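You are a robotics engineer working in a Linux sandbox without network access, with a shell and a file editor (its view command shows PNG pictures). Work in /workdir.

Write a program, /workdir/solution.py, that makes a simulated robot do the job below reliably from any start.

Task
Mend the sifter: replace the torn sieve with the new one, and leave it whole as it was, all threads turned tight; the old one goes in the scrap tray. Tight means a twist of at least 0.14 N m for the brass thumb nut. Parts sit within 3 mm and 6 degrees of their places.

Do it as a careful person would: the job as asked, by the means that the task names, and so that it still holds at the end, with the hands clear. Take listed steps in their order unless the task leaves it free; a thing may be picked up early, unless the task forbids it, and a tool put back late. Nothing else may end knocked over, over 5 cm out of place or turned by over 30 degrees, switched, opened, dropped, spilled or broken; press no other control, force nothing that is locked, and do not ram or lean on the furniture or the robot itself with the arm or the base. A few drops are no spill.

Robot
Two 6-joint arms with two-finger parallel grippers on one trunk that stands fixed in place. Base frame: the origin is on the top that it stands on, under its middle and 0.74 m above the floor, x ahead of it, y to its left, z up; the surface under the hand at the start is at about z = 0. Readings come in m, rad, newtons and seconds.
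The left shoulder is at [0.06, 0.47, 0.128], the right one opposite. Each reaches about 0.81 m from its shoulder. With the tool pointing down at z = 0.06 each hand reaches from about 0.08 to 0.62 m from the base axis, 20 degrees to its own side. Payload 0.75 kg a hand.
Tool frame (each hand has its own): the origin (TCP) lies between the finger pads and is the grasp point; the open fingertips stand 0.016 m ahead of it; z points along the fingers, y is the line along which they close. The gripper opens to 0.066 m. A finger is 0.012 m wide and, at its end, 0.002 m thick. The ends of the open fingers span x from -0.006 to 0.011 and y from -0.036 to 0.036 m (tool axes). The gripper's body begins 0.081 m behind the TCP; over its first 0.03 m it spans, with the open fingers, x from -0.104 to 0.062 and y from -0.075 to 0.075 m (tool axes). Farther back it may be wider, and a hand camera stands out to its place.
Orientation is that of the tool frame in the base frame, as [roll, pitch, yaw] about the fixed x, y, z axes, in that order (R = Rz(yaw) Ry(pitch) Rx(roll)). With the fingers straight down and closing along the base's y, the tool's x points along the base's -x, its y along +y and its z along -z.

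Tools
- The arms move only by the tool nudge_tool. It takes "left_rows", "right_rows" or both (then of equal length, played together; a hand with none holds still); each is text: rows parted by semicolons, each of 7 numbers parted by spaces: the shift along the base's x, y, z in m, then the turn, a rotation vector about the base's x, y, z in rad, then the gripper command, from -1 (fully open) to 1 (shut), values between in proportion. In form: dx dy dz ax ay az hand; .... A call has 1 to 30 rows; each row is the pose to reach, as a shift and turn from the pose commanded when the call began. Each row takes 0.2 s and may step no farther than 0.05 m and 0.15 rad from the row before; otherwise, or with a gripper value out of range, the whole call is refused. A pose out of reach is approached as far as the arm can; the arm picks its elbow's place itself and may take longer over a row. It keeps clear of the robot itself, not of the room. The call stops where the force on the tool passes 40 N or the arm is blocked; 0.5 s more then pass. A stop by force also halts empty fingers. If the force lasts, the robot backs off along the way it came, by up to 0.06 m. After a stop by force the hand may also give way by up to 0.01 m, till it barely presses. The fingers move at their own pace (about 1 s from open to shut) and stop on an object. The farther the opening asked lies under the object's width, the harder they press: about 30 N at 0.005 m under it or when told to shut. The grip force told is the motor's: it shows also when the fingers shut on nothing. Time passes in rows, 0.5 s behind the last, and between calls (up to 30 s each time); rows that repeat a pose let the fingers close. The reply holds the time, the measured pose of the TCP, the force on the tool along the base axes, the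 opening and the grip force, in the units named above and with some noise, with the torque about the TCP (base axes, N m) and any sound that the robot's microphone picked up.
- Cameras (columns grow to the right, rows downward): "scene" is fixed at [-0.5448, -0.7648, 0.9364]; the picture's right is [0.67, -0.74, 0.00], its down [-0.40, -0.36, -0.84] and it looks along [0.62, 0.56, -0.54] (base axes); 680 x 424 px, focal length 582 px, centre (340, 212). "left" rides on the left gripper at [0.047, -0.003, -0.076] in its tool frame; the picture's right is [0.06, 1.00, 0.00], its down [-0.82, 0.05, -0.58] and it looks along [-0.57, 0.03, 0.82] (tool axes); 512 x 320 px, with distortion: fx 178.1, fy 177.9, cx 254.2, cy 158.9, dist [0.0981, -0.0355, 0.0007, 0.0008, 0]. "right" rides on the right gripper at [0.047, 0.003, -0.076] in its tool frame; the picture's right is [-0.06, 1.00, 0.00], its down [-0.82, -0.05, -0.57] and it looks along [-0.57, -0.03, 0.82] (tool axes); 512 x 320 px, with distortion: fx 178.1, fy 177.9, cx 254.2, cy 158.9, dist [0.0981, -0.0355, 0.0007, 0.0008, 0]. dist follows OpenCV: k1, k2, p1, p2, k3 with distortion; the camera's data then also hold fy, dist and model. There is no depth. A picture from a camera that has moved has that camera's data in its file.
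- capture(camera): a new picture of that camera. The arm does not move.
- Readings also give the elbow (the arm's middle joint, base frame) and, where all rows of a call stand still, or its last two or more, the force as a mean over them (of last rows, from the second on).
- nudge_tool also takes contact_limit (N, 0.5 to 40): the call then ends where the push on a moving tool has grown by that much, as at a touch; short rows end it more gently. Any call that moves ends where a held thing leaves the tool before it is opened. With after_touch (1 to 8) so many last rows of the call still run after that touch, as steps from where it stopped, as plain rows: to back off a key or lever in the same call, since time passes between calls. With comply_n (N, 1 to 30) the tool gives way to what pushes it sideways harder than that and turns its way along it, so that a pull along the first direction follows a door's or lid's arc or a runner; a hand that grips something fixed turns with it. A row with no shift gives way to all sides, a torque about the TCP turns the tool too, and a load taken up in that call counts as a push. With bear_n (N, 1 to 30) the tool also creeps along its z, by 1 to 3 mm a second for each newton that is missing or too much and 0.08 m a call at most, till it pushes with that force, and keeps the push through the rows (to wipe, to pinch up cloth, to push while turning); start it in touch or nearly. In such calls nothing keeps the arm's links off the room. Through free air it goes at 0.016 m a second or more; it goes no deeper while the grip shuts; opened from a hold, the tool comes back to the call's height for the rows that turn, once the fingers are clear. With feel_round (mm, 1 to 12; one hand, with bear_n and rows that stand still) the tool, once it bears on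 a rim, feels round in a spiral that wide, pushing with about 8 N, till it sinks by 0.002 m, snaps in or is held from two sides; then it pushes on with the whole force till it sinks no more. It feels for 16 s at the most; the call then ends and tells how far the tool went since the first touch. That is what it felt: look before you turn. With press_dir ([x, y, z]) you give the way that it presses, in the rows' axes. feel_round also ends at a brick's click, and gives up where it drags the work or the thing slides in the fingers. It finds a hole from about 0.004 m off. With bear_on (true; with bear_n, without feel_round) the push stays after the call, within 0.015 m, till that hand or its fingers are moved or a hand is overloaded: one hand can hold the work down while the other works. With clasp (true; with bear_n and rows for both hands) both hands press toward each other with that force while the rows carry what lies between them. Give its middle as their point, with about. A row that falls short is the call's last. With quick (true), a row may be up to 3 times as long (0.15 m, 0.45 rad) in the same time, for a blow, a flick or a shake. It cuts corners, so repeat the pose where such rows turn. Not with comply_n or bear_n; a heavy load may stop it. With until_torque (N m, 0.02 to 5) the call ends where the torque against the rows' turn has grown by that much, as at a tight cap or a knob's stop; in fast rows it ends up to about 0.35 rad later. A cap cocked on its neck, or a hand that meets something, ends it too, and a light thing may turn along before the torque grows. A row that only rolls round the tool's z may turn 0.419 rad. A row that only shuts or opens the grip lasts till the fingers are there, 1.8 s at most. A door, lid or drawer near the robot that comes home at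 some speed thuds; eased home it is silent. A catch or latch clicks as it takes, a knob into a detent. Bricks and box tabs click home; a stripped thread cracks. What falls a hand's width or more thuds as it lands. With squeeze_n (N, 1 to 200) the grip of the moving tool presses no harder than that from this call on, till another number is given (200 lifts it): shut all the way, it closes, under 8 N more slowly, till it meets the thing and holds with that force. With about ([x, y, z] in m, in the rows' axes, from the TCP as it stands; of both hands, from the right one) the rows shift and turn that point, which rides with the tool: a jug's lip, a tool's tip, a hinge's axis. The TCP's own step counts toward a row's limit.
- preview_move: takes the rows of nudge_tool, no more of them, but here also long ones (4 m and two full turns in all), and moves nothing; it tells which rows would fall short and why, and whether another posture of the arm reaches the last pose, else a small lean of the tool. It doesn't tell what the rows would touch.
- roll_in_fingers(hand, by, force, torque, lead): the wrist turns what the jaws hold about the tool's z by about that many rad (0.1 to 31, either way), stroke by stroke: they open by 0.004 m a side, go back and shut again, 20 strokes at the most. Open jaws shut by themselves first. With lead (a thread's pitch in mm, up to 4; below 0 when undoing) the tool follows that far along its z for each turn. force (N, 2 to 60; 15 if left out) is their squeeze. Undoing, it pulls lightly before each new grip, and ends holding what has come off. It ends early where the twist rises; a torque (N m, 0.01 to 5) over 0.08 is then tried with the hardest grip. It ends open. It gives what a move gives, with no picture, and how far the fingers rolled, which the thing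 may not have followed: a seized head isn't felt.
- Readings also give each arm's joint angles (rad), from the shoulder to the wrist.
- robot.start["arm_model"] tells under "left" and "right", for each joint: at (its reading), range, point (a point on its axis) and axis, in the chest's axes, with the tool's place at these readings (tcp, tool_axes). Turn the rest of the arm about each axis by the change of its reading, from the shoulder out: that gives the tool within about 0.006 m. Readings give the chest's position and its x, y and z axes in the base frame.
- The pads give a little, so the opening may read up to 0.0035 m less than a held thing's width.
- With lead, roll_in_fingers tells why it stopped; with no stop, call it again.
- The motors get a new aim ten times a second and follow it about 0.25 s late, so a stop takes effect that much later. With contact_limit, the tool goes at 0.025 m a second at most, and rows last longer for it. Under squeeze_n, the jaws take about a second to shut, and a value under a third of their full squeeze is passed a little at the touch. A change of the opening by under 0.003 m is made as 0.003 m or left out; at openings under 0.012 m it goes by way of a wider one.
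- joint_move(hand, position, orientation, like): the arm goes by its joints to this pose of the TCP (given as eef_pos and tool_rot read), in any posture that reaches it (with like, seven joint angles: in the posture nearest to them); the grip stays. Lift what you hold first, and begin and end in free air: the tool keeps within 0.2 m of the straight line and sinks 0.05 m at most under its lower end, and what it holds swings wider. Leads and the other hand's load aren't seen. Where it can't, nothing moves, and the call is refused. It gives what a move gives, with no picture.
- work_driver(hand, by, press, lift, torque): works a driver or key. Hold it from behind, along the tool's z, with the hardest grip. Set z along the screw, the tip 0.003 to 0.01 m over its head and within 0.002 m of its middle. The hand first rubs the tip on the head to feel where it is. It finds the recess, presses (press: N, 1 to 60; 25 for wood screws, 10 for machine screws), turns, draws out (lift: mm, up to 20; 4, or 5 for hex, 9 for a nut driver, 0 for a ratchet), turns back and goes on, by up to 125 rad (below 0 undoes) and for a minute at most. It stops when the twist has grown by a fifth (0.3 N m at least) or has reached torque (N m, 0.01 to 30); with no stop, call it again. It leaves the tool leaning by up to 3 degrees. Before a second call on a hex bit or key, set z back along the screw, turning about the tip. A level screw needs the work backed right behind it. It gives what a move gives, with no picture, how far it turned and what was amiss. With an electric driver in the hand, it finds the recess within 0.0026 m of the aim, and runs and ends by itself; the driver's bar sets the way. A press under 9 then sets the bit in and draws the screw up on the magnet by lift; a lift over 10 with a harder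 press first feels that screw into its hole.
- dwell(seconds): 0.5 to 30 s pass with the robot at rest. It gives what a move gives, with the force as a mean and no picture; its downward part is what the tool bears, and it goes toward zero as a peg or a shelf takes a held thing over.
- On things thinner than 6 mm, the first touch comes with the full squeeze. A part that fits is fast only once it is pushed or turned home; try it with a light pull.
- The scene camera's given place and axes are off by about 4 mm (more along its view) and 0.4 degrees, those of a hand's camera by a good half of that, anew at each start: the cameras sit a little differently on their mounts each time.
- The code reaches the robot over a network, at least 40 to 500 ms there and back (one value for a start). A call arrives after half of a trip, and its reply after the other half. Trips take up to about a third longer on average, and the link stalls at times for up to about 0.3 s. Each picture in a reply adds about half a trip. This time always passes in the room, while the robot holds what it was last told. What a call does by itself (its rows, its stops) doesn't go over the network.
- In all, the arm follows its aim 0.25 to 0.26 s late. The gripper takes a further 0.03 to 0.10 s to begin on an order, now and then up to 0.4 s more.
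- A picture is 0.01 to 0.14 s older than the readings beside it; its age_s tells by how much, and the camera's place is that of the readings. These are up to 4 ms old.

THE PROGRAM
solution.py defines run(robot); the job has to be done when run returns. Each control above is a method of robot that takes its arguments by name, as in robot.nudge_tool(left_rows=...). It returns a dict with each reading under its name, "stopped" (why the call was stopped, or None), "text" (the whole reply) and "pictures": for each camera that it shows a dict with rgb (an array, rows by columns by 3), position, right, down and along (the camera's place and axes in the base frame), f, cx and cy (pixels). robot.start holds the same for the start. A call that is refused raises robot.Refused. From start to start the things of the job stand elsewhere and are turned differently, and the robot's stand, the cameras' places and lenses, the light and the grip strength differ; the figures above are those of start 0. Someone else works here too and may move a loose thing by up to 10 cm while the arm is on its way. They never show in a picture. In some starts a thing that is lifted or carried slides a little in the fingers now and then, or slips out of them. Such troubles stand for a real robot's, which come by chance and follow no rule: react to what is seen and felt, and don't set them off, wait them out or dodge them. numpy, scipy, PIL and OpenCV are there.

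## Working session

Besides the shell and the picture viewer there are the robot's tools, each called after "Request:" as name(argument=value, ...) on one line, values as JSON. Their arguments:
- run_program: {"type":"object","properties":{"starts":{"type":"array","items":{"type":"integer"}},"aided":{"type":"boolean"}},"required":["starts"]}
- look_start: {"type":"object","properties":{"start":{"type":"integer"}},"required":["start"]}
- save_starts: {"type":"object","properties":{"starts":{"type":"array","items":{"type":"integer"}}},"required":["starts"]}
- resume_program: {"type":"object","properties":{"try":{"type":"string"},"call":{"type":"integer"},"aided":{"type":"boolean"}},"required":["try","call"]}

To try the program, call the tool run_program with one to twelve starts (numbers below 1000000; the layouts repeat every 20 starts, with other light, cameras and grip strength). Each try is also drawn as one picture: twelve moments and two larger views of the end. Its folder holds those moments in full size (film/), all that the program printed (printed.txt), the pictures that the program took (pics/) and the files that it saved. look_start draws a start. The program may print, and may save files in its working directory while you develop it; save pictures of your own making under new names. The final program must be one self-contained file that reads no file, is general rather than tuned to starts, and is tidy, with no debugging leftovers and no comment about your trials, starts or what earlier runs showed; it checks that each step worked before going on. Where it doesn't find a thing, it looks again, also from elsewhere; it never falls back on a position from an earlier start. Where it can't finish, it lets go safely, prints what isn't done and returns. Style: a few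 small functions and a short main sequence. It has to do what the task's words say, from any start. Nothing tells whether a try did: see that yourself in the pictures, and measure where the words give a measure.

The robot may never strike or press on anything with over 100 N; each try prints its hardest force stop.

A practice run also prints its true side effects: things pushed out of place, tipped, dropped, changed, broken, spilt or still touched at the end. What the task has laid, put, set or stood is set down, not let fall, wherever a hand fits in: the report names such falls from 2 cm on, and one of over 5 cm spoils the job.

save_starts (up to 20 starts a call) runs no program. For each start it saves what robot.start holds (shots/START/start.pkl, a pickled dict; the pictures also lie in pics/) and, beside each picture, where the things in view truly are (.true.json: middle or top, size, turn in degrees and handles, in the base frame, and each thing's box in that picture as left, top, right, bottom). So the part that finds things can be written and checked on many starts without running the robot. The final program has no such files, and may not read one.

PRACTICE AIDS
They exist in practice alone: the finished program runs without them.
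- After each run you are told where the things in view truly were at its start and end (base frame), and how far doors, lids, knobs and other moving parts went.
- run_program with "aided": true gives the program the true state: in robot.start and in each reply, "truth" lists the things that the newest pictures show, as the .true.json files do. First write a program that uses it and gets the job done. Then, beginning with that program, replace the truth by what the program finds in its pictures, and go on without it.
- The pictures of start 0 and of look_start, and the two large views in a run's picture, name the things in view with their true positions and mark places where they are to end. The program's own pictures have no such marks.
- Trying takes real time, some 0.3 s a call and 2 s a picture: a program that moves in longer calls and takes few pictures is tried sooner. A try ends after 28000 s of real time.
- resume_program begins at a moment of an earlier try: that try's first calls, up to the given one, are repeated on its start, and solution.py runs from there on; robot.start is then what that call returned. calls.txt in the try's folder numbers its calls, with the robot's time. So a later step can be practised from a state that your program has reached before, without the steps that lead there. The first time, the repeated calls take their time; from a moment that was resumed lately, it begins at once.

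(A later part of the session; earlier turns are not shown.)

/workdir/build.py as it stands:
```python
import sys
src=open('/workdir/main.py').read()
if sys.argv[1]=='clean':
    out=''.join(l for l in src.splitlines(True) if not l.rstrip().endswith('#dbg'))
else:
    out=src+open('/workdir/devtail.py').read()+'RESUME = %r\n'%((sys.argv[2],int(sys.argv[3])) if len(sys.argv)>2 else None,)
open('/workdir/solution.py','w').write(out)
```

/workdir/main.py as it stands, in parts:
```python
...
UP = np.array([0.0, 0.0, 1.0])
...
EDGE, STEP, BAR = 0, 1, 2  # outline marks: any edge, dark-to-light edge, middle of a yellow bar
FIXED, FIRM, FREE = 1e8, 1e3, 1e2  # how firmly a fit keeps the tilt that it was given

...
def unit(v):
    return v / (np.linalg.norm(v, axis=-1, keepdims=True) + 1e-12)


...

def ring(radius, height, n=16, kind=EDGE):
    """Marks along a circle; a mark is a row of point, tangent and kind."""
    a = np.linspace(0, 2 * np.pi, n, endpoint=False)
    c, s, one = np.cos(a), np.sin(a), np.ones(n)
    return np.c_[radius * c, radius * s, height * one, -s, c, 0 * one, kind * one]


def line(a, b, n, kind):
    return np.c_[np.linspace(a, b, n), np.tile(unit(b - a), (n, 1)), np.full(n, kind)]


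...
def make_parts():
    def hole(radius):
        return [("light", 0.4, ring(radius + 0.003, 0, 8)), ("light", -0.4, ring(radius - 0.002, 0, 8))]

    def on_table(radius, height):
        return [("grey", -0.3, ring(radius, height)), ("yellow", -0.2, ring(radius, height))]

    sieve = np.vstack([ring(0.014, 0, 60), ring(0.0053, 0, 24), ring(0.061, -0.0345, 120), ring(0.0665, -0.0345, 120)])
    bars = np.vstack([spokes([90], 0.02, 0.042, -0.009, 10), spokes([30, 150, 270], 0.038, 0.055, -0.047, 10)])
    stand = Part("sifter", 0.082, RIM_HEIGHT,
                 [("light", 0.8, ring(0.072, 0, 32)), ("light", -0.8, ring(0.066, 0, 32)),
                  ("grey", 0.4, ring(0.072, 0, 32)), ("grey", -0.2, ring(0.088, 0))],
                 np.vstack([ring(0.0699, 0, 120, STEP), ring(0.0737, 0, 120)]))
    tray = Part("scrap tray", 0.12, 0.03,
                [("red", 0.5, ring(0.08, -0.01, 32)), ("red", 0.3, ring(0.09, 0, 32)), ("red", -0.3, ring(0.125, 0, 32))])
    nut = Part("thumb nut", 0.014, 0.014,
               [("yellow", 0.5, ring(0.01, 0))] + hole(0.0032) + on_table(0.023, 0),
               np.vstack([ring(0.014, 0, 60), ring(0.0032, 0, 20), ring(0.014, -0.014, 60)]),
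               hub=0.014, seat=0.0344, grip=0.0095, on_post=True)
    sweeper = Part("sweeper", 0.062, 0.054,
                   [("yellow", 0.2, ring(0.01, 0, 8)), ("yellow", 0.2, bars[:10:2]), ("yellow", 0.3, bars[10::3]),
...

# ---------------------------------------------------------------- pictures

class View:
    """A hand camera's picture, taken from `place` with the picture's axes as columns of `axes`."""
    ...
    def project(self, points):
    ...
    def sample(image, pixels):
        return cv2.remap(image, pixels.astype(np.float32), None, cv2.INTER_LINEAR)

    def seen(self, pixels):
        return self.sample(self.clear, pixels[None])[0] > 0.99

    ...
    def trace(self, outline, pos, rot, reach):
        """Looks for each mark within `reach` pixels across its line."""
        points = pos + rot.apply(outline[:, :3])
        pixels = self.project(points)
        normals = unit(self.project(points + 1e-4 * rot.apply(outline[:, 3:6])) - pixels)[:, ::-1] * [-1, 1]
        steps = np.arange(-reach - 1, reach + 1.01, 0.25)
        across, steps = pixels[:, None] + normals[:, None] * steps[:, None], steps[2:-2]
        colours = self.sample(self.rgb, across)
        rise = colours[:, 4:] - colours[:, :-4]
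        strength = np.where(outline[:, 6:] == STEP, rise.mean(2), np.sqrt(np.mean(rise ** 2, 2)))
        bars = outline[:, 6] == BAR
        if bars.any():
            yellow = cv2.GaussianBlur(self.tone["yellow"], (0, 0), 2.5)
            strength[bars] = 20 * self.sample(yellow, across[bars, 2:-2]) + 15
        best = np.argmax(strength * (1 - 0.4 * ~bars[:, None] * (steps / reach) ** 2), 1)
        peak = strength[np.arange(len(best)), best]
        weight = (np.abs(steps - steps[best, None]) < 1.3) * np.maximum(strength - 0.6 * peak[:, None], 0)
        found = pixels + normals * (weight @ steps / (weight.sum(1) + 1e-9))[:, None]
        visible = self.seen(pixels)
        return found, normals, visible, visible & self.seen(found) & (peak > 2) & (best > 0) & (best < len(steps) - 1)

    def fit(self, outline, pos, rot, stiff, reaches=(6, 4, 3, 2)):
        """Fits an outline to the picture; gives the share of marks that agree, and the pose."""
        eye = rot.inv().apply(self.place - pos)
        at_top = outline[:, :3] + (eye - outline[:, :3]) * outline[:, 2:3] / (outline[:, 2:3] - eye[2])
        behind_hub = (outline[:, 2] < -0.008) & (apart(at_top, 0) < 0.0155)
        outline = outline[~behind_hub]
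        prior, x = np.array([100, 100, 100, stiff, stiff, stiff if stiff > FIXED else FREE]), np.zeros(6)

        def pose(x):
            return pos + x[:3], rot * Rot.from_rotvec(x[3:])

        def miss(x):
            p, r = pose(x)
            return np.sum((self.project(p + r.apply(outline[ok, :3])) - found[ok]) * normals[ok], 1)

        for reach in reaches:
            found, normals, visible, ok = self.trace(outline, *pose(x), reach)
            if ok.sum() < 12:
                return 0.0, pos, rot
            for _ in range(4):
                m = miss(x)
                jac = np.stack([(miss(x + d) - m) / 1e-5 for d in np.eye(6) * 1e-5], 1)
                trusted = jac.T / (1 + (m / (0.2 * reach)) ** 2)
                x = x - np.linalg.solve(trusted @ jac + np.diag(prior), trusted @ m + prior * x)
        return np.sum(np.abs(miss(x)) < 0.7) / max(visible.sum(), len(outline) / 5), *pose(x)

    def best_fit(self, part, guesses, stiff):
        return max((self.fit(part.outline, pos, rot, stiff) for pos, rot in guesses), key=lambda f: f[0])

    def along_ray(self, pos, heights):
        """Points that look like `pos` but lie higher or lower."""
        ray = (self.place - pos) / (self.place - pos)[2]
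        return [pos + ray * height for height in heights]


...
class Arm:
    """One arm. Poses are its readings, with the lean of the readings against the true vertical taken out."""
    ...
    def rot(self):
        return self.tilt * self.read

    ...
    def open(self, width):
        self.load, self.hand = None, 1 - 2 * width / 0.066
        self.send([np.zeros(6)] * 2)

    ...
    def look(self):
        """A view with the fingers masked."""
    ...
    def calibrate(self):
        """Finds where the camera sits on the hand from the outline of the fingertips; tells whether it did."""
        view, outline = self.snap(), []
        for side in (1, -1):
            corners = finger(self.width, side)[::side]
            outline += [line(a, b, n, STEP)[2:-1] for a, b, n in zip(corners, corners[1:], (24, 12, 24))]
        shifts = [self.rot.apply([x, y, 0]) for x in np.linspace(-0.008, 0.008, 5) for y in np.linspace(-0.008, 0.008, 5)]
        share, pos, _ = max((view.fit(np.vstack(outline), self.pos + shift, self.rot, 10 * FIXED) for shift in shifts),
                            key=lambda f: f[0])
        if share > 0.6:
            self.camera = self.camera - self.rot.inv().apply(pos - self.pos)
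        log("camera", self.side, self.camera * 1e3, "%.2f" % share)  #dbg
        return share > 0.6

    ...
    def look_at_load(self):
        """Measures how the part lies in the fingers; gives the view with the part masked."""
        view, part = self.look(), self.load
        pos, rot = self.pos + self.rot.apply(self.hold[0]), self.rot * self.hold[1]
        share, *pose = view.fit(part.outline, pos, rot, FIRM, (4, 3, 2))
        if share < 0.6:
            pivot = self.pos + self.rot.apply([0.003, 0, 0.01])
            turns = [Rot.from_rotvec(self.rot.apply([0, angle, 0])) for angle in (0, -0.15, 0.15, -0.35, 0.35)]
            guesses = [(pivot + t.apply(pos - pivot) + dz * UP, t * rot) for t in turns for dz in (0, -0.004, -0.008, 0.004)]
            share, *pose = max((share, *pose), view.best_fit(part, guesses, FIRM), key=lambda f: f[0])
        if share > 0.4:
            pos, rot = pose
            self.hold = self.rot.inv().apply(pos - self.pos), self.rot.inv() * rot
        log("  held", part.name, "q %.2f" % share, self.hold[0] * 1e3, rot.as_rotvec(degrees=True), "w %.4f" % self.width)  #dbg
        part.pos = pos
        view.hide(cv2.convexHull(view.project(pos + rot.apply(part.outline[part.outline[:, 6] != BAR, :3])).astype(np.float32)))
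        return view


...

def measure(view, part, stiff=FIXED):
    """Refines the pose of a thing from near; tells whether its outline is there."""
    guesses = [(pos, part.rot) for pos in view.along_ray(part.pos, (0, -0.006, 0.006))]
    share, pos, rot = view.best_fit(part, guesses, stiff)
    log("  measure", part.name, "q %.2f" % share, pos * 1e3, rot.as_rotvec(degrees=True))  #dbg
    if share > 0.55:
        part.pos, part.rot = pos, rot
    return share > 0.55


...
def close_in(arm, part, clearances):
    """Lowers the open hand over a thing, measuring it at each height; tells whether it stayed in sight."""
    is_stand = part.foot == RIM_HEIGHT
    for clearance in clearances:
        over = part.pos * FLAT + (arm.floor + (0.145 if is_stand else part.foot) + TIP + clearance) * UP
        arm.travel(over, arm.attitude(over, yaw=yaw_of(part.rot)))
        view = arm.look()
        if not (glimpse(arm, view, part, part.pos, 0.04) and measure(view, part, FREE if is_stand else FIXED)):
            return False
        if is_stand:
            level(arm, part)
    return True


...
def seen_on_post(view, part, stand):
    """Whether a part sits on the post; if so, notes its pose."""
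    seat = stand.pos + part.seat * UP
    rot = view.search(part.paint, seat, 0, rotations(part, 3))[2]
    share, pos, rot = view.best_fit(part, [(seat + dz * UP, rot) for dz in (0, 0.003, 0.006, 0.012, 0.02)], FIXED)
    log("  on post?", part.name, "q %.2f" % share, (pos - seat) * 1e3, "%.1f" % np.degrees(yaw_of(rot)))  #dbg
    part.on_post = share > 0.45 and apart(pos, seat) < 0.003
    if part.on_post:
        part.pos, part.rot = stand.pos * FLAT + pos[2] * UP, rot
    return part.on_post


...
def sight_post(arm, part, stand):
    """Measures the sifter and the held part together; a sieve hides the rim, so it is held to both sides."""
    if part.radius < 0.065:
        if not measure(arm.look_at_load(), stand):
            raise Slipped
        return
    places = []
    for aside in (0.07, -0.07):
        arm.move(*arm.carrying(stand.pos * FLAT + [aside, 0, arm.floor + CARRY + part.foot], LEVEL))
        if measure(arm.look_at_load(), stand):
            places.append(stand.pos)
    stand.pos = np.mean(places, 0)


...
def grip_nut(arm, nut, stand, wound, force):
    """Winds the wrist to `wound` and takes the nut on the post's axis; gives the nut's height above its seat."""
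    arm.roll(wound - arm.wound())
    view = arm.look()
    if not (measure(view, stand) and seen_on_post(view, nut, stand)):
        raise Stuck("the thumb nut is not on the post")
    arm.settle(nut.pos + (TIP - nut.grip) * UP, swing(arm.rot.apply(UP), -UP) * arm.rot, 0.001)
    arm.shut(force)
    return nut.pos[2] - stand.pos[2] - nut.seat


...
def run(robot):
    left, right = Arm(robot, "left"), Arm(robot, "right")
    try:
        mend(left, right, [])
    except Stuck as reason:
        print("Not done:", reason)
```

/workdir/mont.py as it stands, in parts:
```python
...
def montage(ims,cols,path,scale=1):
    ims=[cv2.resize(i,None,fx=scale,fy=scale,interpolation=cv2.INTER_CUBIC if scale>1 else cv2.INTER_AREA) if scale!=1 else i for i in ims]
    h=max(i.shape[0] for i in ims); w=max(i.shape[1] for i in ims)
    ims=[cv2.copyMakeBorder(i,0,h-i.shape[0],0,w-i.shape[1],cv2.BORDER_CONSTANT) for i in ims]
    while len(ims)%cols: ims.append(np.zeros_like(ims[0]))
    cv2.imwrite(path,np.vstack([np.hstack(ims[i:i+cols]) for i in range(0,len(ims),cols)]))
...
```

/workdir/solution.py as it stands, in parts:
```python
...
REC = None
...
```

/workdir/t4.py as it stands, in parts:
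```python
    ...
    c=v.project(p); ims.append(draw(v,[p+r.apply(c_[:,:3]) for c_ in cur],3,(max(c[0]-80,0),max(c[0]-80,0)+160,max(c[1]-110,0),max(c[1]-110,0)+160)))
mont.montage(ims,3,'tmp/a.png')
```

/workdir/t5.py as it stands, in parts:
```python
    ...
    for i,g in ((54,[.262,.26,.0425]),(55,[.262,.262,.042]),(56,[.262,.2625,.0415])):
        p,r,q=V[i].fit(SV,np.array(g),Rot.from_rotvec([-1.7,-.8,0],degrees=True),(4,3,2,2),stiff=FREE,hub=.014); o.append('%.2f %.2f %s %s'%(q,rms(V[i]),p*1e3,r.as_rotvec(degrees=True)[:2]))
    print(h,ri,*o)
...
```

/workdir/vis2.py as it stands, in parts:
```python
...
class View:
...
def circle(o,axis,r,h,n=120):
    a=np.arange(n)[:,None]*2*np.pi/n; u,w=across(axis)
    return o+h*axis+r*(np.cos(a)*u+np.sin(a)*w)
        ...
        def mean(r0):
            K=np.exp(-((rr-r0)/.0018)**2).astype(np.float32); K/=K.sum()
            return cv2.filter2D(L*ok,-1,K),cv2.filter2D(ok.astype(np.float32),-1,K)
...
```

Request:
run_program(starts=[8], aided=true)

```text
start 8: the program ran to its end; ended at 394 s after 236 calls; force stops 0; side effects: none; picture: runs/013_start8/film.png
truly, at the start (base frame, m): new sieve middle [0.264, 0.26, 0.02], turned 126.0 degrees; yellow sweeper middle [0.265, 0.042, 0.104], turned -90.0 degrees; brass thumb nut middle [0.265, 0.04, 0.132], turned -90.0 degrees; torn sieve middle [0.265, 0.04, 0.084], turned -90.0 degrees; scrap tray top [0.27, -0.18, 0.004], turned -90.0 degrees; sifter stand middle [0.265, 0.04, 0.068], turned -90.0 degrees; scrap tray middle [0.27, -0.18, 0.015], turned -90.0 degrees; leaflet middle [0.522, -0.1, 0.133], turned -82.0 degrees; filling nozzle middle [0.211, 0.404, 0.025], turned -65.0 degrees; black push cap middle [0.325, 0.415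, 0.011], turned -90.0 degrees; white piston middle [0.325, 0.5, 0.059], turned -90.0 degrees; pump barrel middle [0.205, 0.5, 0.043], turned -90.0 degrees
truly, at the end (base frame, m): new sieve middle [0.264, 0.26, 0.02], turned 126.0 degrees; yellow sweeper middle [0.115, 0.308, 0.034], turned -92.0 degrees; brass thumb nut middle [0.07, 0.206, 0.007], turned 48.0 degrees; torn sieve middle [0.271, -0.176, 0.024], turned -90.0 degrees; scrap tray top [0.27, -0.18, 0.004], turned -90.0 degrees; scrap tray middle [0.27, -0.18, 0.015], turned -90.0 degrees; sifter stand middle [0.265, 0.04, 0.068], turned -90.0 degrees; leaflet middle [0.522, -0.1, 0.133], turned -82.0 degrees; filling nozzle middle [0.211, 0.404, 0.025], turned -65.0 degrees; pump barrel middle [0.205, 0.5, 0.043], turned -90.0 degrees; black push cap middle [0.325, 0.415, 0.011], turned -90.0 degrees; white piston middle [0.325, 0.5, 0.059], turned -90.0 degrees
Not done: the torn sieve was not found
```

```bash
cd /workdir; grep -v '  T ' runs/013_start8/out.txt | cut -c1-150 | awk 'NR<45 || NR>75' | head -130
```

```text
  3     5 camera left [ 47.6  -0.8 -74.7] 0.94
  5     7 camera right [ 48.8   3.2 -76.7] 1.00
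  8    12   glimpse sifter s 1.11 [ 249.2   42.   104.6] 0
 10    17   glimpse sifter s 1.25 [ 255.2   44.   104.6] 0
 10    17   measure sifter q 1.00 [ 257.    44.   104.6] [-0.4  3.7 -0. ]
 10    17   level left [ 264.4   44.7  105.4] [ 0.4 -3.7  0. ]
 12    19   glimpse sifter s 1.24 [ 264.4   42.7  105.4] 0
 12    19   measure sifter q 1.00 [ 264.3   43.9  106. ] [-0.3  0.1 -0. ]
 12    19   level left [ 264.4   44.4  106. ] [ 0.7 -3.8 -0. ]
 15    25   glimpse new sieve s 1.00 [ 265.5  263.    41.4] 0
 18    32   glimpse new sieve s 1.00 [ 261.5  259.    41.4] 0
 18    32   measure new sieve q 0.81 [ 262.8  259.    40. ] [-0.  -0.   4.1]
 20    34   glimpse new sieve s 1.00 [ 260.8  261.    41.4] 0
 20    34   measure new sieve q 0.70 [ 263.   260.6   40. ] [-0.  -0.   1.6]
 23    39   glimpse sifter s 1.39 [ 264.4   44.4  106. ] 0
 25    42   glimpse sifter s 1.36 [ 264.4   44.4  106. ] 0
 25    42   measure sifter q 1.00 [ 265.1   44.8  105.7] [-0.  0. -0.]
 25    42   level left [ 265.1   44.8  105.7] [ 0.8 -3.8 -0. ]
 27    44   glimpse sifter s 1.25 [ 265.1   44.8  105.7] 0
 27    44   measure sifter q 1.00 [ 264.8   44.4  105.7] [ 0.  -0.1 -0. ]
 27    44   level left [ 264.7   44.4  105.7] [ 0.7 -3.7 -0. ]
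 28    44   on post? thumb nut q 0.79 [-0.2 -0.   0.5] 0.0
 33    51     settled [ 1.4 -0.1 -1.4] [-0.1 -0.1  0.1]
 36    55   measure sifter q 0.95 [ 265.1   43.7  105.5] [-0. -0.  0.]
 36    55   on post? thumb nut q 0.87 [-0.4  0.5  0.3] 0.0
 37    57     settled [-0.1 -1.  -0.1] [-0.  -0.   0.3]
 39    62   undo 0 rise 0.3 [-0.25, -0.07, -0.04] [-1.8, 2.9, -0.1]
 42    67   measure sifter q 0.93 [ 264.9   44.   105.5] [-0. -0.  0.]
 42    67   on post? thumb nut q 0.90 [-0.3  0.5  1.1] 0.0
 44    70     settled [-0.7  0.4  1.5] [ 0.2  0.   0.4]
 46    75   undo 1 rise 1.1 [-0.09, 0.02, -0.08] [-3.5, 3.3, 0.4]
 49    80   measure sifter q 0.97 [ 264.8   44.1  105.6] [-0. -0.  0.]
 49    80   on post? thumb nut q 0.78 [-0.1  0.4  2.1] -0.0
 53    86     settled [ 0.   0.3  2. ] [-0.2 -0.   0. ]
 55    92   undo 2 rise 2.1 [0.06, 0.11, -0.08] [1.6, -2.6, 2.0]
 58    96   measure sifter q 0.98 [ 265.    44.2  105.7] [-0. -0.  0.]
 58    96   on post? thumb nut q 0.77 [-0.3  0.5  2.6] -0.0
 59    98     settled [-0.5 -0.7 -1.3] [-0.4  0.   0.4]
 61   104   undo 3 rise 2.6 [-0.09, 0.05, -0.09] [-2.4, 4.2, 3.9]
 64   109   measure sifter q 0.99 [ 264.9   44.1  105.6] [-0. -0.  0.]
 64   109   on post? thumb nut q 0.78 [-0.4  0.5  3.4] -0.0
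 65   111     settled [-0.7 -0.   1.2] [ 0.1  0.1  0.5]
 67   116   undo 4 rise 3.4 [-0.01, -0.14, -0.07] [1.0, 0.0, -0.2]
 70   121   measure sifter q 0.98 [ 265.    44.   105.9] [-0. -0.  0.]
136   225   glimpse sifter s 1.26 [ 264.8   44.6  105.6] 0
136   225   measure sifter q 1.00 [ 264.7   44.4  105.7] [ 0.  -0.1 -0. ]
136   225   level left [ 264.6   44.3  105.7] [ 0.7 -3.7 -0. ]
137   225   on post? sweeper q 0.87 [-0.1 -0.1  0.6] -0.4
137   225 pick sweeper left [ 264.6   41.3  131.2]
139   230     settled [-0.3 -0.9  1.1] [-0.1  0.2  0. ]
141   232   held sweeper q 0.91 [ 3.4 -0.2  3.7] [-0.8 -0.6 -0.6] w 0.0272
144   237   held sweeper q 0.97 [ 3.4 -0.1  4. ] [-0.9 -0.4 -0.2] w 0.0272
147   243   held sweeper q 0.88 [ 3.5 -0.2  3.7] [ 0.4  0.4 -0.3] w 0.0272
149   247     stopped: stopped in row 5 (left hand): the force on the tool changed by as much as was asked; the commanded pose now lies on the row's l
149   247   lowered 8 [ 0.2 -0.6 -0.9] [-0.2, -1.1, -1.1]
153   251   glimpse sweeper s 1.48 [ 110.   310.    55.1] 0
153   251   measure sweeper q 0.99 [ 109.5  309.3   54.4] [-0.  -0.  -0.6]
157   262   glimpse sifter s 0.84 [ 270.6   26.3  104.6] 0
159   265   glimpse sifter s 0.93 [ 270.6   24.3  104.6] 0
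159   265   measure sifter q 0.96 [ 270.6   28.5  101.5] [-2.5 -0.4  0. ]
159   265   level right [ 269.8   33.6  101.7] [ 2.5  0.4  0. ]
161   267   glimpse sifter s 1.00 [ 269.8   33.6  101.7] 0
161   267   measure sifter q 0.94 [ 270.1   33.6  103.5] [-0.3  0.1 -0. ]
161   267   level right [ 270.2   34.   103.5] [ 2.8  0.3  0. ]
164   273   glimpse scrap tray s 1.07 [ 275.2 -181.8   28.9] 0
166   278   glimpse sifter s 0.99 [ 270.2   34.   103.5] 0
168   280   glimpse sifter s 1.02 [ 270.2   32.   103.5] 0
168   280   measure sifter q 1.00 [ 270.2   33.9  102.6] [ 0.  -0.1 -0. ]
168   280   level right [ 270.1   33.9  102.6] [ 2.8  0.4  0. ]
170   282   glimpse sifter s 0.97 [ 270.1   33.9  102.6] 0
170   282   measure sifter q 0.93 [ 270.2   34.3  103.2] [-0.   0.1 -0. ]
170   282   level right [ 270.3   34.3  103.2] [ 2.8  0.2  0. ]
171   282   on post? torn sieve q 0.65 [-0.1 -1.5  3.8] 5.5
171   282 pick torn sieve right [ 270.1   36.3  103.3]
174   288     settled [ 0.8 -0.1  1.4] [ 0.3 -0.2 -0.1]
176   290   held torn sieve q 0.71 [ 1.9 -0.1 -0.9] [-0.1 -0.2  6.3] w 0.0272
179   297   held torn sieve q 0.70 [ 2.7 -0.1 -2.3] [ 0.5 -0.2  0.8] w 0.0272
182   302   held torn sieve q 0.95 [ 2.6 -0.1 -2.3] [ 0.6  0.4 -2.5] w 0.0272
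184   306     stopped: stopped in row 5 (right hand): the force on the tool changed by as much as was asked; the commanded pose now lies on the row's 
184   306   lowered 8 [-0.7  0.6  0.4] [0.6, -0.5, 1.1]
188   311   glimpse torn sieve s 1.65 [ 275.2 -179.8   38.6] 0
188   311   measure torn sieve q 0.42 [ 275.6 -176.1   34.3] [-0.   0.  -0.2]
190   314   glimpse torn sieve s 1.71 [ 275.2 -179.8   38.6] 0
192   316   glimpse torn sieve s 1.74 [ 275.2 -179.8   38.6] 0
192   316   measure torn sieve q 0.63 [ 275.8 -180.9   41.9] [-0.  0. -0.]
194   318   glimpse torn sieve s 1.57 [ 275.8 -180.9   38.6] 0
194   318   measure torn sieve q 0.40 [ 275.1 -185.3   54. ] [ 0.   0.  -1.9]
197   323   glimpse torn sieve s 1.59 [ 271.2 -177.8   38.6] 0
200   327   glimpse torn sieve s 1.70 [ 277.2 -179.8   38.6] 0
200   327   measure torn sieve q 0.54 [ 275.  -185.4   59.4] [ 0.   0.  -2.8]
203   331   glimpse torn sieve s 1.88 [ 277.2 -181.8   38.6] 0
206   336   glimpse torn sieve s 1.76 [ 275.2 -179.8   38.6] 0
206   336   measure torn sieve q 0.57 [ 275.4 -180.7   41.7] [-0.   0.  -0.8]
208   338   glimpse torn sieve s 1.61 [ 275.4 -180.7   38.6] 0
208   338   measure torn sieve q 0.32 [ 276.6 -177.5   36.7] [-0.  -0.  -0.8]
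211   344   glimpse torn sieve s 1.58 [ 278.5 -181.8   38.6] 0
214   351   glimpse torn sieve s 1.74 [ 276.5 -179.8   38.6] 0
214   351   measure torn sieve q 0.45 [ 275.5 -186.5   60. ] [ 0.   0.  -2.7]
217   357   glimpse torn sieve s 1.43 [ 288.2 -181.8   38.6] 0
220   364   glimpse torn sieve s 1.80 [ 274.2 -179.8   38.6] 0
220   364   measure torn sieve q 0.52 [ 275.6 -185.8   58.6] [ 0. -0.  3.]
223   370   glimpse torn sieve s 1.74 [ 268.8 -178.5   38.6] 0
226   376   glimpse torn sieve s 1.70 [ 276.8 -180.5   38.6] 0
226   376   measure torn sieve q 0.60 [ 275.9 -180.9   41.7] [-0.   0.  -0.6]
228   378   glimpse torn sieve s 1.60 [ 275.9 -178.9   38.6] 0
228   378   measure torn sieve q 0.41 [ 276.1 -176.1   34.6] [ 0.   0.  -0.3]
231   385   glimpse torn sieve s 1.20 [ 278.5 -185.    38.6] 0
234   391   glimpse torn sieve s 1.69 [ 276.5 -181.    38.6] 0
234   391   measure torn sieve q 0.62 [ 275.4 -183.9   49.2] [-0.   0.   4.1]
236   393   glimpse torn sieve s 1.64 [ 275.4 -179.9   38.6] 0
236   393   measure torn sieve q 0.41 [ 275.4 -176.3   34.6] [ 0. -0. -0.]
```

```bash
cd /workdir && cat > rp.py <<'E'
# replays a run with its own solution.py; gives views and measure() inputs by call number
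import importlib.util,sys,copy,cv2,numpy as np,os,pickle,mont
np.set_printoptions(precision=1,suppress=True,linewidth=200,sign=' ')
def replay(run):
    import main
    cache=f'/workdir/runs/{run}/views.pkl'
    if not os.path.exists(cache):
        spec=importlib.util.spec_from_file_location('old',f'/workdir/runs/{run}/solution.py'); M=importlib.util.module_from_spec(spec); sys.modules['old']=M; spec.loader.exec_module(M)
        M.RESUME=(run,10**6); V={}; look=M.Arm.look; bf=M.View.fit
        def lk(s):
            v=look(s); i=len(M.REC.calls); r=M.REC.calls[-1][2]
            V[i]=dict(pic=r['pictures'][s.side],truth=r.get('truth'),place=v.place,axes=v.axes,clear=v.clear.astype(bool),pos=s.pos,rot=s.rot,width=s.width,side=s.side,floor=s.floor,fits=[]); return v
        def fit(s,outline,pos,rot,*a):
            o=bf(s,outline,pos,rot,*a); i=len(M.REC.calls)
            if i in V: V[i]['fits'].append((len(outline),pos,rot,o))
            return o
        M.Arm.look=lk; M.View.fit=fit
        try: M.run(None,'/workdir/tmp/replay.txt')
        except M.Done: pass
        except Exception as e: print('replay ended',repr(e))
        pickle.dump(V,open(cache,'wb'))
    V=pickle.load(open(cache,'rb'))
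    def view(i):
        d=V[i]; v=main.View(d['pic'],d['place'],d['axes']); v.clear=d['clear'].astype(np.float32); return v
    return V,view
def draw(v,curves,sc=2,box=None,tag=''):
    im=cv2.resize((255*(v.rgb[...,::-1]/255)**.8).astype(np.uint8),None,fx=sc,fy=sc,interpolation=cv2.INTER_CUBIC)
    for P in curves:
        for u in v.project(P): cv2.circle(im,tuple(np.round(np.clip((u+.5)*sc-.5,-999,9999)*16).astype(int).tolist()),12,(0,255,0),-1,cv2.LINE_AA,4)
    if box: im=im[int(box[2]*sc):int(box[3]*sc),int(box[0]*sc):int(box[1]*sc)].copy()
    cv2.putText(im,str(tag),(2,im.shape[0]-6),0,0.5,(0,255,0),1)
    return im
E
cat > t8.py <<'E'
from rp import *
from main import *
V,view=replay('013_start8'); stand,tray,nut,sweeper,torn,new=make_parts(); ims=[]
for i,P in ((171,torn),(176,torn),(188,torn),(194,torn),(200,torn),(20,new)):
    v=view(i); g=V[i]['fits'][0]
    for st in (FIXED,FIRM):
        R=[v.fit(P.outline,p,g[2],st) for p in v.along_ray(g[1],(0,-.006,.006))]
        print(i,st,*['%.2f %s %s'%(q,p*1e3,r.as_rotvec(degrees=True)[:2]) for q,p,r in R])
    q,p,r=max(R,key=lambda f:f[0]); ims.append(draw(v,[p+r.apply(P.outline[::3,:3])],2,(120,400,0,200),i))
mont.montage(ims,3,'tmp/a.png')
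E
python3 t8.py
```

```text
Not done: the torn sieve was not found
171 100000000.0 0.22 [ 270.1   31.1  110.8] [-0. -0.] 0.35 [ 269.9   29.4  115.8] [ 0.  0.] 0.67 [ 270.2   32.4  107.2] [-0.  0.]
171 1000.0 0.69 [ 270.5   34.8  101.5] [-0.6  0.2] 0.70 [ 270.5   34.8  101.5] [-0.6  0.2] 0.72 [ 270.5   34.8  101.5] [-0.7  0.2]
176 100000000.0 0.68 [ 270.    34.6  101.9] [-0. -0.] 0.31 [ 270.1   38.3  100.4] [-0. -0.] 0.49 [ 270.2   29.7  110.1] [ 0. -0.]
176 1000.0 0.71 [ 269.7   34.7  101.8] [-0.1 -0.2] 0.36 [ 270.1   40.5  100.9] [-2.3  0.2] 0.49 [ 270.1   29.4  110.3] [ 0.4 -0.1]
188 100000000.0 0.21 [ 275.2 -185.8   52.4] [-0. -0.] 0.42 [ 275.6 -176.1   34.3] [-0.  0.] 0.26 [ 274.6 -187.8   57.6] [ 0.  0.]
188 1000.0 0.32 [ 275.8 -183.6   48.4] [-1.9  0.3] 0.40 [ 275.8 -177.3   33.2] [ 1.5  0.1] 0.38 [ 275.8 -183.2   47.6] [-1.5  0.8]
194 100000000.0 0.40 [ 275.1 -185.3   54. ] [ 0.  0.] 0.33 [ 277.6 -177.6   35.8] [-0. -0.] 0.26 [ 275.4 -185.7   52.4] [-0. -0.]
194 1000.0 0.51 [ 275.9 -183.2   47.9] [-1.3  0.4] 0.45 [ 276.4 -181.9   43.8] [ 0.4 -1.8] 0.37 [ 275.9 -183.2   48. ] [-1.6  0.7]
200 100000000.0 0.54 [ 275.  -185.4   59.4] [ 0.  0.] 0.30 [ 278.5 -177.9   33.9] [ 0. -0.] 0.41 [ 275.1 -185.4   58.8] [ 0. -0.]
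200 1000.0 0.69 [ 276.3 -181.2   43.4] [-0.2  0.6] 0.41 [ 277.7 -178.6   33. ] [-0.2 -2.3] 0.71 [ 276.4 -180.8   42. ] [-0.7  0.5]
20 100000000.0 0.59 [ 262.5  260.6   39.1] [-0. -0.] 0.70 [ 263.   260.6   40. ] [-0. -0.] 0.33 [ 260.4  263.8   45.9] [ 0.  0.]
20 1000.0 0.92 [ 262.   261.2   40. ] [-0.7 -1. ] 0.92 [ 262.   261.2   40. ] [-0.7 -1. ] 0.55 [ 261.9  261.7   41.5] [-0.3  0.7]
```

View /workdir/tmp/a.png

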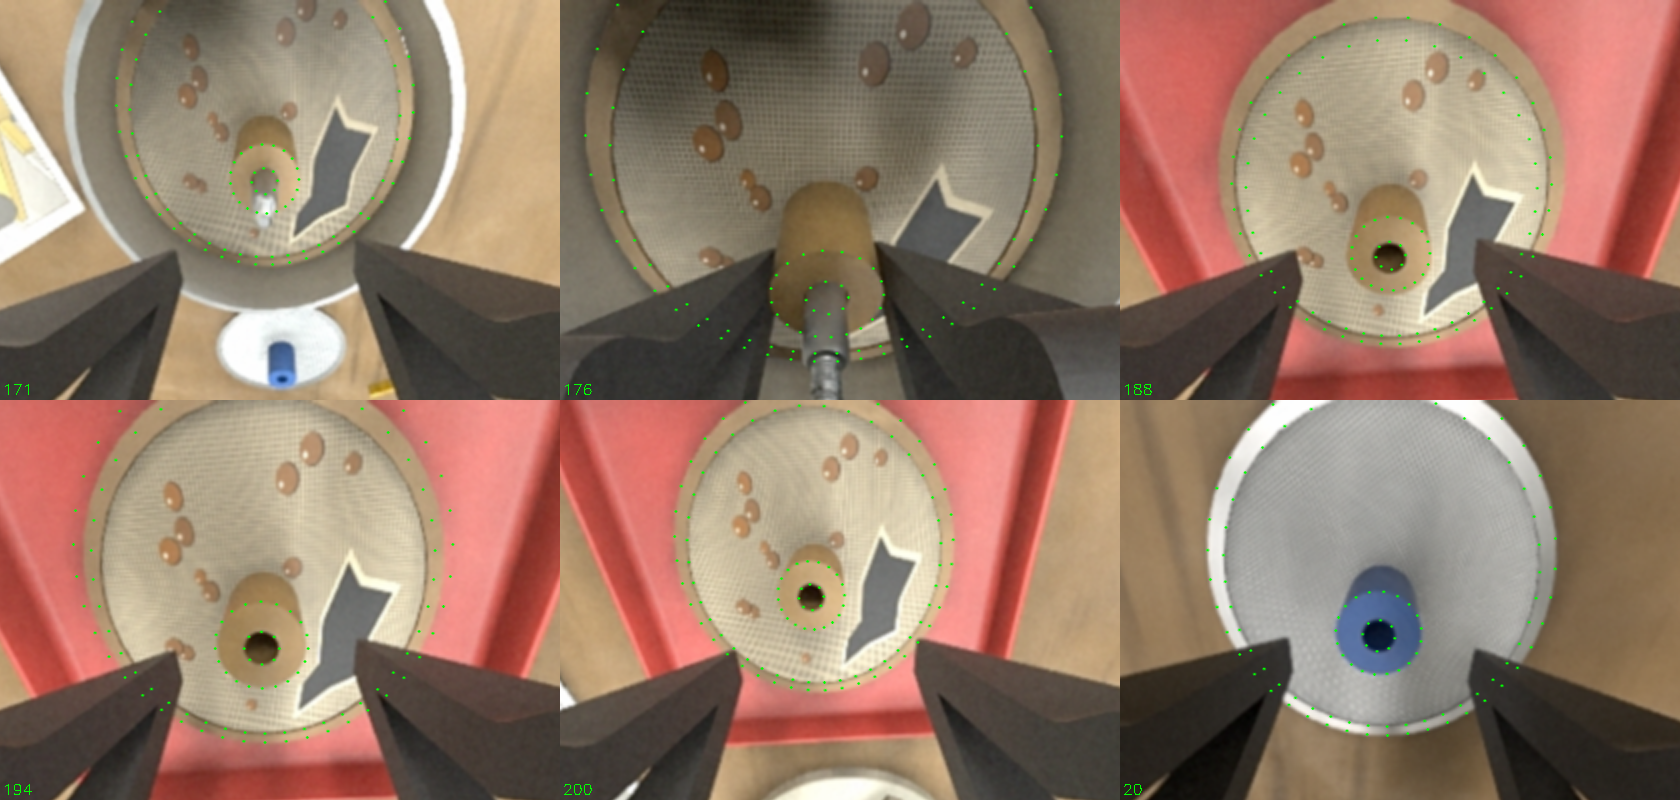

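```bash
cd /workdir && python3 - <<'E'
s=open('main.py').read()
def rep(a,b,n=1):
    global s
    assert s.count(a)>=1,a
    s=s.replace(a,b)
rep('''FIXED, FIRM, FREE = 1e8, 1e3, 1e2''','''FIXED, FIRM, LOOSE, FREE = 1e8, 3e4, 1e3, 1e2''')
rep('''def ring(radius, height, n=16, kind=EDGE):
    """Marks along a circle; a mark is a row of point, tangent and kind."""''','''def ring(radius, height, n=16, kind=EDGE, width=0.0):
    """Marks along a circle. A mark is a row: point, tangent, kind, and how far outside a second edge runs."""''')
rep("0 * one, kind * one]","0 * one, kind * one, width * one]")
rep("np.full(n, kind)]","np.full(n, kind), np.zeros(n)]")
rep("ring(0.014, 0, 60), ring(0.0053, 0, 24), ring(0.061, -0.0345, 120), ring(0.0665, -0.0345, 120)]","ring(0.014, 0, 40), ring(0.0053, 0, 16), ring(0.0665, -0.0345, 160, width=-0.0055)]")
rep("np.vstack([ring(0.0699, 0, 120, STEP), ring(0.0737, 0, 120)]))","ring(0.0699, 0, 200, STEP, 0.0038))")
a=s.index("        points = pos + rot.apply(outline[:, :3])\n        pixels = self.project(points)"); b=s.index("        if bars.any():")
s=s[:a]+'''        points, tangents, bars = pos + rot.apply(outline[:, :3]), rot.apply(outline[:, 3:6]), outline[:, 6] == BAR
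        pixels = self.project(points)
        second = self.project(points + np.cross(tangents, rot.apply(UP)) * outline[:, 7:])
        normals = unit(self.project(points + 1e-4 * tangents) - pixels)[:, ::-1] * [-1, 1]
        steps = np.arange(-reach, reach + 0.01, 0.25)
        across = normals[:, None] * steps[:, None]

        def rise(start):
            middle, half = start[:, None] + across, normals[:, None] / 2
            return self.sample(self.rgb, middle + half) - self.sample(self.rgb, middle - half)

        own, other = rise(pixels), rise(second)
        own = np.where(outline[:, 6:7] == STEP, np.maximum(own.mean(2), 0), np.sqrt(np.mean(own ** 2, 2)))
        other = np.where(outline[:, 7:] == 0, own, np.sqrt(np.mean(other ** 2, 2)))
        strength = (np.sqrt(own) + np.sqrt(other)) ** 2 / 4
'''+s[b:]
rep("self.sample(yellow, across[bars, 2:-2])","self.sample(yellow, pixels[bars, None] + across[bars])")
rep("visible = self.seen(pixels)","visible = self.seen(pixels) & self.seen(second)")
rep("view.fit(part.outline, pos, rot, FIRM, (4, 3, 2))","view.fit(part.outline, pos, rot, LOOSE, (4, 3, 2))")
rep("view.best_fit(part, guesses, FIRM)","view.best_fit(part, guesses, LOOSE)")
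rep("def measure(view, part, stiff=FIXED):","def measure(view, part, stiff):")
rep("FREE if is_stand else FIXED","FREE if is_stand else FIRM")
rep("measure(arm.look_at_load(), stand)","measure(arm.look_at_load(), stand, FIXED)")
rep("measure(view, stand) and","measure(view, stand, FIXED) and")
rep("0.012, 0.02)], FIXED)","0.012, 0.02)], FIRM)")
open('main.py','w').write(s)
E
cat > t8.py <<'E'
from rp import *
from main import *
V,view=replay('013_start8'); stand,tray,nut,sweeper,torn,new=make_parts(); ims=[]
for i,P,st in [(i,torn,FIRM) for i in(171,176,179,188,192,194,200,208,214,228)]+[(18,new,FIRM),(20,new,FIRM)]+[(i,stand,FREE) for i in(10,12,25,36,159,161,168,170)]:
    v=view(i); g=V[i]['fits'][0]
    R=[v.fit(P.outline,p,g[2],st) for p in v.along_ray(g[1],(0,-.006,.006))]
    print(i,P.name,*['%.2f %s %s'%(q,p*1e3,r.as_rotvec(degrees=True)[:2]) for q,p,r in R])
E
python3 t8.py
```

```text
171 torn sieve 0.88 [ 270.4   34.2  102.4] [-0.5  0. ] 0.89 [ 270.5   34.2  102.6] [-0.5 -0. ] 0.89 [ 270.4   34.   103.1] [-0.5  0. ]
176 torn sieve 0.80 [ 269.8   34.6  101.9] [-0.1 -0.1] 0.35 [ 269.9   40.1  101.8] [ 0.   0.1] 0.73 [ 270.1   29.5  110.1] [ 0.2 -0. ]
179 torn sieve 0.89 [ 270.4   34.   189.2] [ 0.5 -0.2] 0.32 [ 270.7   40.8  183.2] [ 0.3 -0.6] 0.42 [ 270.5   28.5  195.5] [-0.3 -0.2]
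188 torn sieve 0.49 [ 275.8 -185.2   50.3] [-0.5 -0.1] 0.49 [ 275.8 -178.8   33.2] [-0.4  0.1] 0.46 [ 275.7 -183.5   47.5] [-0.4  0.1]
192 torn sieve 0.77 [ 275.5 -183.5   50.3] [-0.5  0.4] 0.90 [ 275.6 -181.8   44.6] [-0.3  0.3] 0.91 [ 275.6 -181.6   44. ] [-0.3  0.3]
194 torn sieve 0.42 [ 275.6 -185.    50.8] [-0.6  0.1] 0.57 [ 275.9 -177.5   29.5] [-0.2  0.1] 0.51 [ 275.8 -183.4   47.9] [-0.5  0.1]
200 torn sieve 0.78 [ 275.9 -182.6   47.9] [-0.4  0.3] 0.44 [ 278.9 -177.4   32.1] [ 0.1 -0.2] 0.76 [ 275.8 -183.    49.4] [-0.4  0.3]
208 torn sieve 0.51 [ 275.9 -183.1   47.5] [-0.4  0.2] 0.59 [ 276.  -177.    28.3] [-0.1  0.2] 0.58 [ 275.9 -182.9   47.4] [-0.1  0.3]
214 torn sieve 0.39 [ 275.7 -185.    53.3] [-0.4 -0. ] 0.54 [ 277.6 -176.9   31.7] [ 0.1 -0.2] 0.48 [ 275.7 -187.2   58.7] [-0.5 -0.1]
228 torn sieve 0.61 [ 276.  -182.8   47.6] [-0.1  0.3] 0.62 [ 276.7 -176.7   28.6] [-0.2  0.1] 0.44 [ 275.6 -185.4   52.5] [-0.6  0. ]
18 new sieve 0.98 [ 262.6  259.4   40.4] [-0.5 -0.5] 0.98 [ 262.6  259.4   40.4] [-0.5 -0.5] 0.98 [ 262.5  259.4   40.4] [-0.5 -0.5]
20 new sieve 0.95 [ 262.2  261.1   40. ] [-0.5 -0.7] 0.96 [ 262.2  261.1   40. ] [-0.5 -0.7] 0.47 [ 260.6  263.4   45.6] [-0.   0.6]
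10 sifter 1.00 [ 257.    43.8  104.6] [-0.1  3.7] 1.00 [ 257.    43.8  104.6] [-0.1  3.7] 1.00 [ 257.    43.8  104.6] [-0.1  3.7]
12 sifter 1.00 [ 264.3   43.8  106.1] [-0.1  0. ] 0.65 [ 264.5   38.4  106.1] [ 5.1  0.4] 1.00 [ 264.3   43.8  106.1] [-0.1  0. ]
25 sifter 1.00 [ 265.1   44.7  105.8] [ 0.1  0. ] 1.00 [ 265.1   44.7  105.8] [ 0.1  0. ] 1.00 [ 265.1   44.7  105.8] [ 0.1  0. ]
36 sifter 1.00 [ 264.7   43.9  105.7] [-0.2 -0.5] 0.62 [ 259.2   46.9  105.6] [-2.5 -4.9] 1.00 [ 264.7   43.9  105.7] [-0.2 -0.5]
159 sifter 0.99 [ 270.6   28.8  101.6] [-2.9 -0.4] 0.99 [ 270.6   28.8  101.6] [-2.9 -0.4] 0.99 [ 270.6   28.8  101.6] [-2.9 -0.4]
161 sifter 0.98 [ 270.    33.7  103.5] [-0.5 -0. ] 0.98 [ 270.1   33.7  103.5] [-0.4  0. ] 0.98 [ 270.1   33.7  103.5] [-0.5  0. ]
168 sifter 1.00 [ 270.2   34.1  102.6] [-0.2 -0.2] 1.00 [ 270.2   34.1  102.6] [-0.2 -0.2] 1.00 [ 270.2   34.1  102.6] [-0.2 -0.2]
170 sifter 0.99 [ 270.1   34.3  103.2] [-0.2 -0. ] 0.99 [ 270.2   34.3  103.2] [-0.2 -0. ] 0.99 [ 270.1   34.3  103.2] [-0.2 -0. ]
```

```bash
cd /workdir && cat > t9.py <<'E'
from rp import *
from main import *
V,view=replay('013_start8'); stand,tray,nut,sweeper,torn,new=make_parts(); ims=[]
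for i,p,r in ((188,[275.8,-181.3,42.8],[-.5,.2,0]),(192,[275.6,-181.4,43.3],[-.3,.3,0]),(179,[270.4,34,189.2],[.5,-.2,0]),(171,[270.5,34.2,102.6],[-.5,0,0]),(20,[262.2,261.1,40],[-.5,-.7,0])):
    v=view(i); p=np.array(p)/1e3; r=Rot.from_rotvec(r,degrees=True)
    rs=np.arange(.054,.074,.00015)
    P=np.stack([p+r.apply(ring(x,-.0345,1400)[:,:3]) for x in rs]); im=v.sample(v.rgb,v.project(P))[...,::-1].astype(np.uint8).copy()
    for x in(.061,.0665): im[int((x-.054)/.00015),::6]=(0,255,0)
    ims.append(im)
mont.montage(ims,1,'tmp/a.png')
E
python3 t9.py
```

```text
(no output)
```

View /workdir/tmp/a.png

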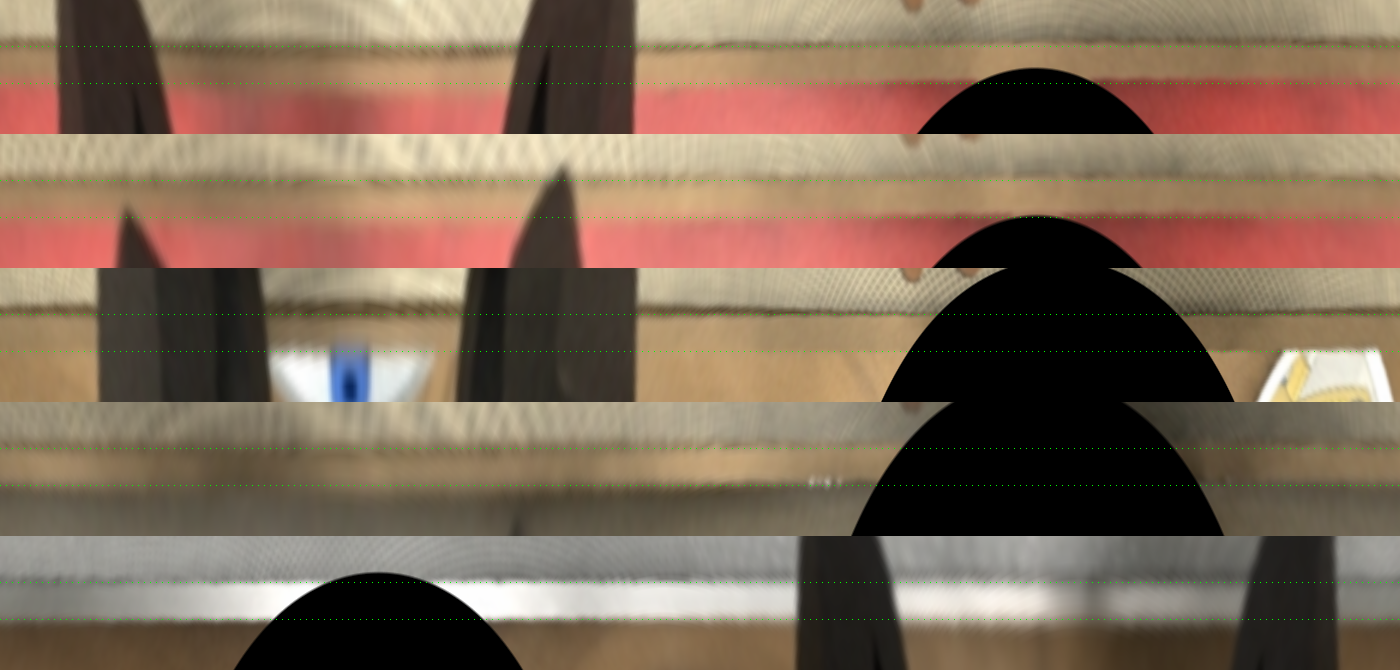

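```bash
cd /workdir && cat > t9.py <<'E'
from rp import *
from main import *
V,view=replay('013_start8'); stand,tray,nut,sweeper,torn,new=make_parts(); ims=[]
v=view(188); p=np.array([275.8,-181.3,42.8])/1e3; r=Rot.from_rotvec([-.5,.2,0],degrees=True)
for reach in (6,3):
    f,n,vis,ok=v.trace(torn.outline,p,r,reach); e=np.sum((f-v.project(p+r.apply(torn.outline[:,:3])))*n,1); print(e[ok][::2])
for re in ((6,4,3,2),(3,2,2)):
    q,p2,r2=v.fit(torn.outline,p,r,FIRM,re); print(q,p2*1e3,r2.as_rotvec(degrees=True))
E
python3 t9.py
```

```text
[ 0.5  0.6  0.9  0.7  0.7  0.6  0.6  0.4  5.5  0.2 -0.4  0.3  2.2 -0.5 -0.2 -0.4 -0.7  4.8  1.2  0.2  0.5  0.9  0.9  0.5 -0.  -0.4 -0.4 -0.  -1.5 -1.6 -1.5 -0.7 -0.7 -0.1 -0.7 -0.9 -0.9 -0.9 -0.7
 -0.4 -0.4  0.   1.3 -4.9 -2.8 -0.4 -0.4 -0.  -0.5 -0.5 -0.4  0.5  0.8 -0.3 -1.3 -1.4 -1.2 -1.2 -1.3 -1.2 -1.5 -1.5 -0.4 -0.8 -0.9 -0.9 -0.9 -1.2 -1.4 -1.2 -1.2 -1.  -1.2 -0.8 -1.  -0.8 -0.6 -1.1
 -0.7 -1.7 -1.9 -1.7 -1.8]
[ 0.5  0.6  0.9  0.7  0.7  0.6  0.6  0.4  0.3  0.2 -0.4  0.3  2.2 -0.5 -0.2 -0.4 -0.7 -0.5  1.2  0.2  0.5  0.9  0.9  0.5 -0.  -0.4 -0.4 -0.  -1.5 -1.6 -1.5 -0.7 -0.7 -0.1 -0.7 -0.9 -0.9 -0.9 -0.7
 -0.4 -0.4  0.   1.3 -0.2 -0.  -0.4 -0.4 -0.  -0.5 -0.5 -0.4  0.5  0.8 -0.3 -1.3 -1.4 -1.2  0.1 -1.3 -1.2 -1.5 -1.5 -0.4 -0.8 -0.8 -0.9 -0.9 -0.9 -1.2 -1.4 -1.2 -1.2 -1.  -1.2 -0.8 -1.  -0.8 -0.6
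 -1.1 -0.7 -1.7 -0.3 -1.7 -1.8]
0.893491124260355 [ 275.8 -182.4   45.7] [-0.5  0.3 -7.5]
0.8058823529411765 [ 275.9 -180.7   41.9] [-0.7  0.3 -2.6]
```

```bash
cd /workdir && python3 - <<'E'
s=open('main.py').read()
def rep(a,b,n=1):
    global s
    assert s.count(a)>=1,a
    s=s.replace(a,b)
rep("stiff if stiff > FIXED else FREE]","FREE if BAR in outline[:, 6] else FIXED]")
rep("10 * FIXED","FIXED")
open('main.py','w').write(s)
E
python3 t8.py | head -12
```

```text
171 torn sieve 0.83 [ 270.5   34.7  101.2] [-0.6  0. ] 0.82 [ 270.5   34.7  101.2] [-0.6  0. ] 0.83 [ 270.5   34.7  101.2] [-0.5  0. ]
176 torn sieve 0.80 [ 269.9   34.6  101.9] [-0.  -0.1] 0.29 [ 270.1   39.4  101.6] [-0.   0.2] 0.73 [ 270.2   29.5  110.1] [ 0.2 -0. ]
179 torn sieve 0.89 [ 270.4   34.   189.3] [ 0.5 -0.2] 0.38 [ 270.4   40.9  183.3] [ 0.3 -0.5] 0.46 [ 270.5   28.5  195.5] [-0.3 -0.2]
188 torn sieve 0.76 [ 275.9 -180.7   41.7] [-0.6  0.2] 0.61 [ 276.1 -176.5   27.7] [-0.2  0.1] 0.75 [ 275.9 -180.7   41.7] [-0.6  0.2]
192 torn sieve 0.90 [ 275.7 -180.9   41.1] [-0.4  0.3] 0.90 [ 275.7 -180.8   41.1] [-0.4  0.3] 0.90 [ 275.7 -180.9   41.1] [-0.4  0.3]
194 torn sieve 0.71 [ 276.1 -180.8   41.5] [-0.4  0.2] 0.61 [ 276.3 -177.    28. ] [-0.1  0.2] 0.71 [ 276.1 -180.8   41.5] [-0.4  0.2]
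200 torn sieve 0.90 [ 276.3 -180.8   41.1] [-0.4  0.3] 0.45 [ 278.9 -177.3   32. ] [ 0.1 -0.2] 0.90 [ 276.3 -180.8   41.1] [-0.4  0.3]
208 torn sieve 0.73 [ 276.1 -180.7   41.9] [-0.5  0.3] 0.59 [ 276.  -176.5   27.4] [-0.   0.1] 0.73 [ 276.1 -180.7   41.9] [-0.5  0.2]
214 torn sieve 0.93 [ 275.6 -181.    41.1] [-0.4  0.3] 0.55 [ 277.6 -176.9   31.6] [ 0.  -0.2] 0.94 [ 275.6 -181.    41.1] [-0.4  0.3]
228 torn sieve 0.70 [ 276.3 -180.6   42. ] [-0.5  0.3] 0.64 [ 276.9 -176.6   29. ] [-0.2  0. ] 0.72 [ 276.2 -180.6   42. ] [-0.5  0.3]
18 new sieve 0.98 [ 262.6  259.4   40.4] [-0.5 -0.5] 0.98 [ 262.6  259.4   40.4] [-0.5 -0.5] 0.98 [ 262.6  259.4   40.4] [-0.5 -0.5]
20 new sieve 0.94 [ 262.2  261.1   40. ] [-0.5 -0.7] 0.95 [ 262.2  261.1   40. ] [-0.5 -0.7] 0.46 [ 260.6  263.5   45.7] [ 0.   0.6]
```

```bash
cd /workdir; python3 build.py dev
```

```text
(no output)
```

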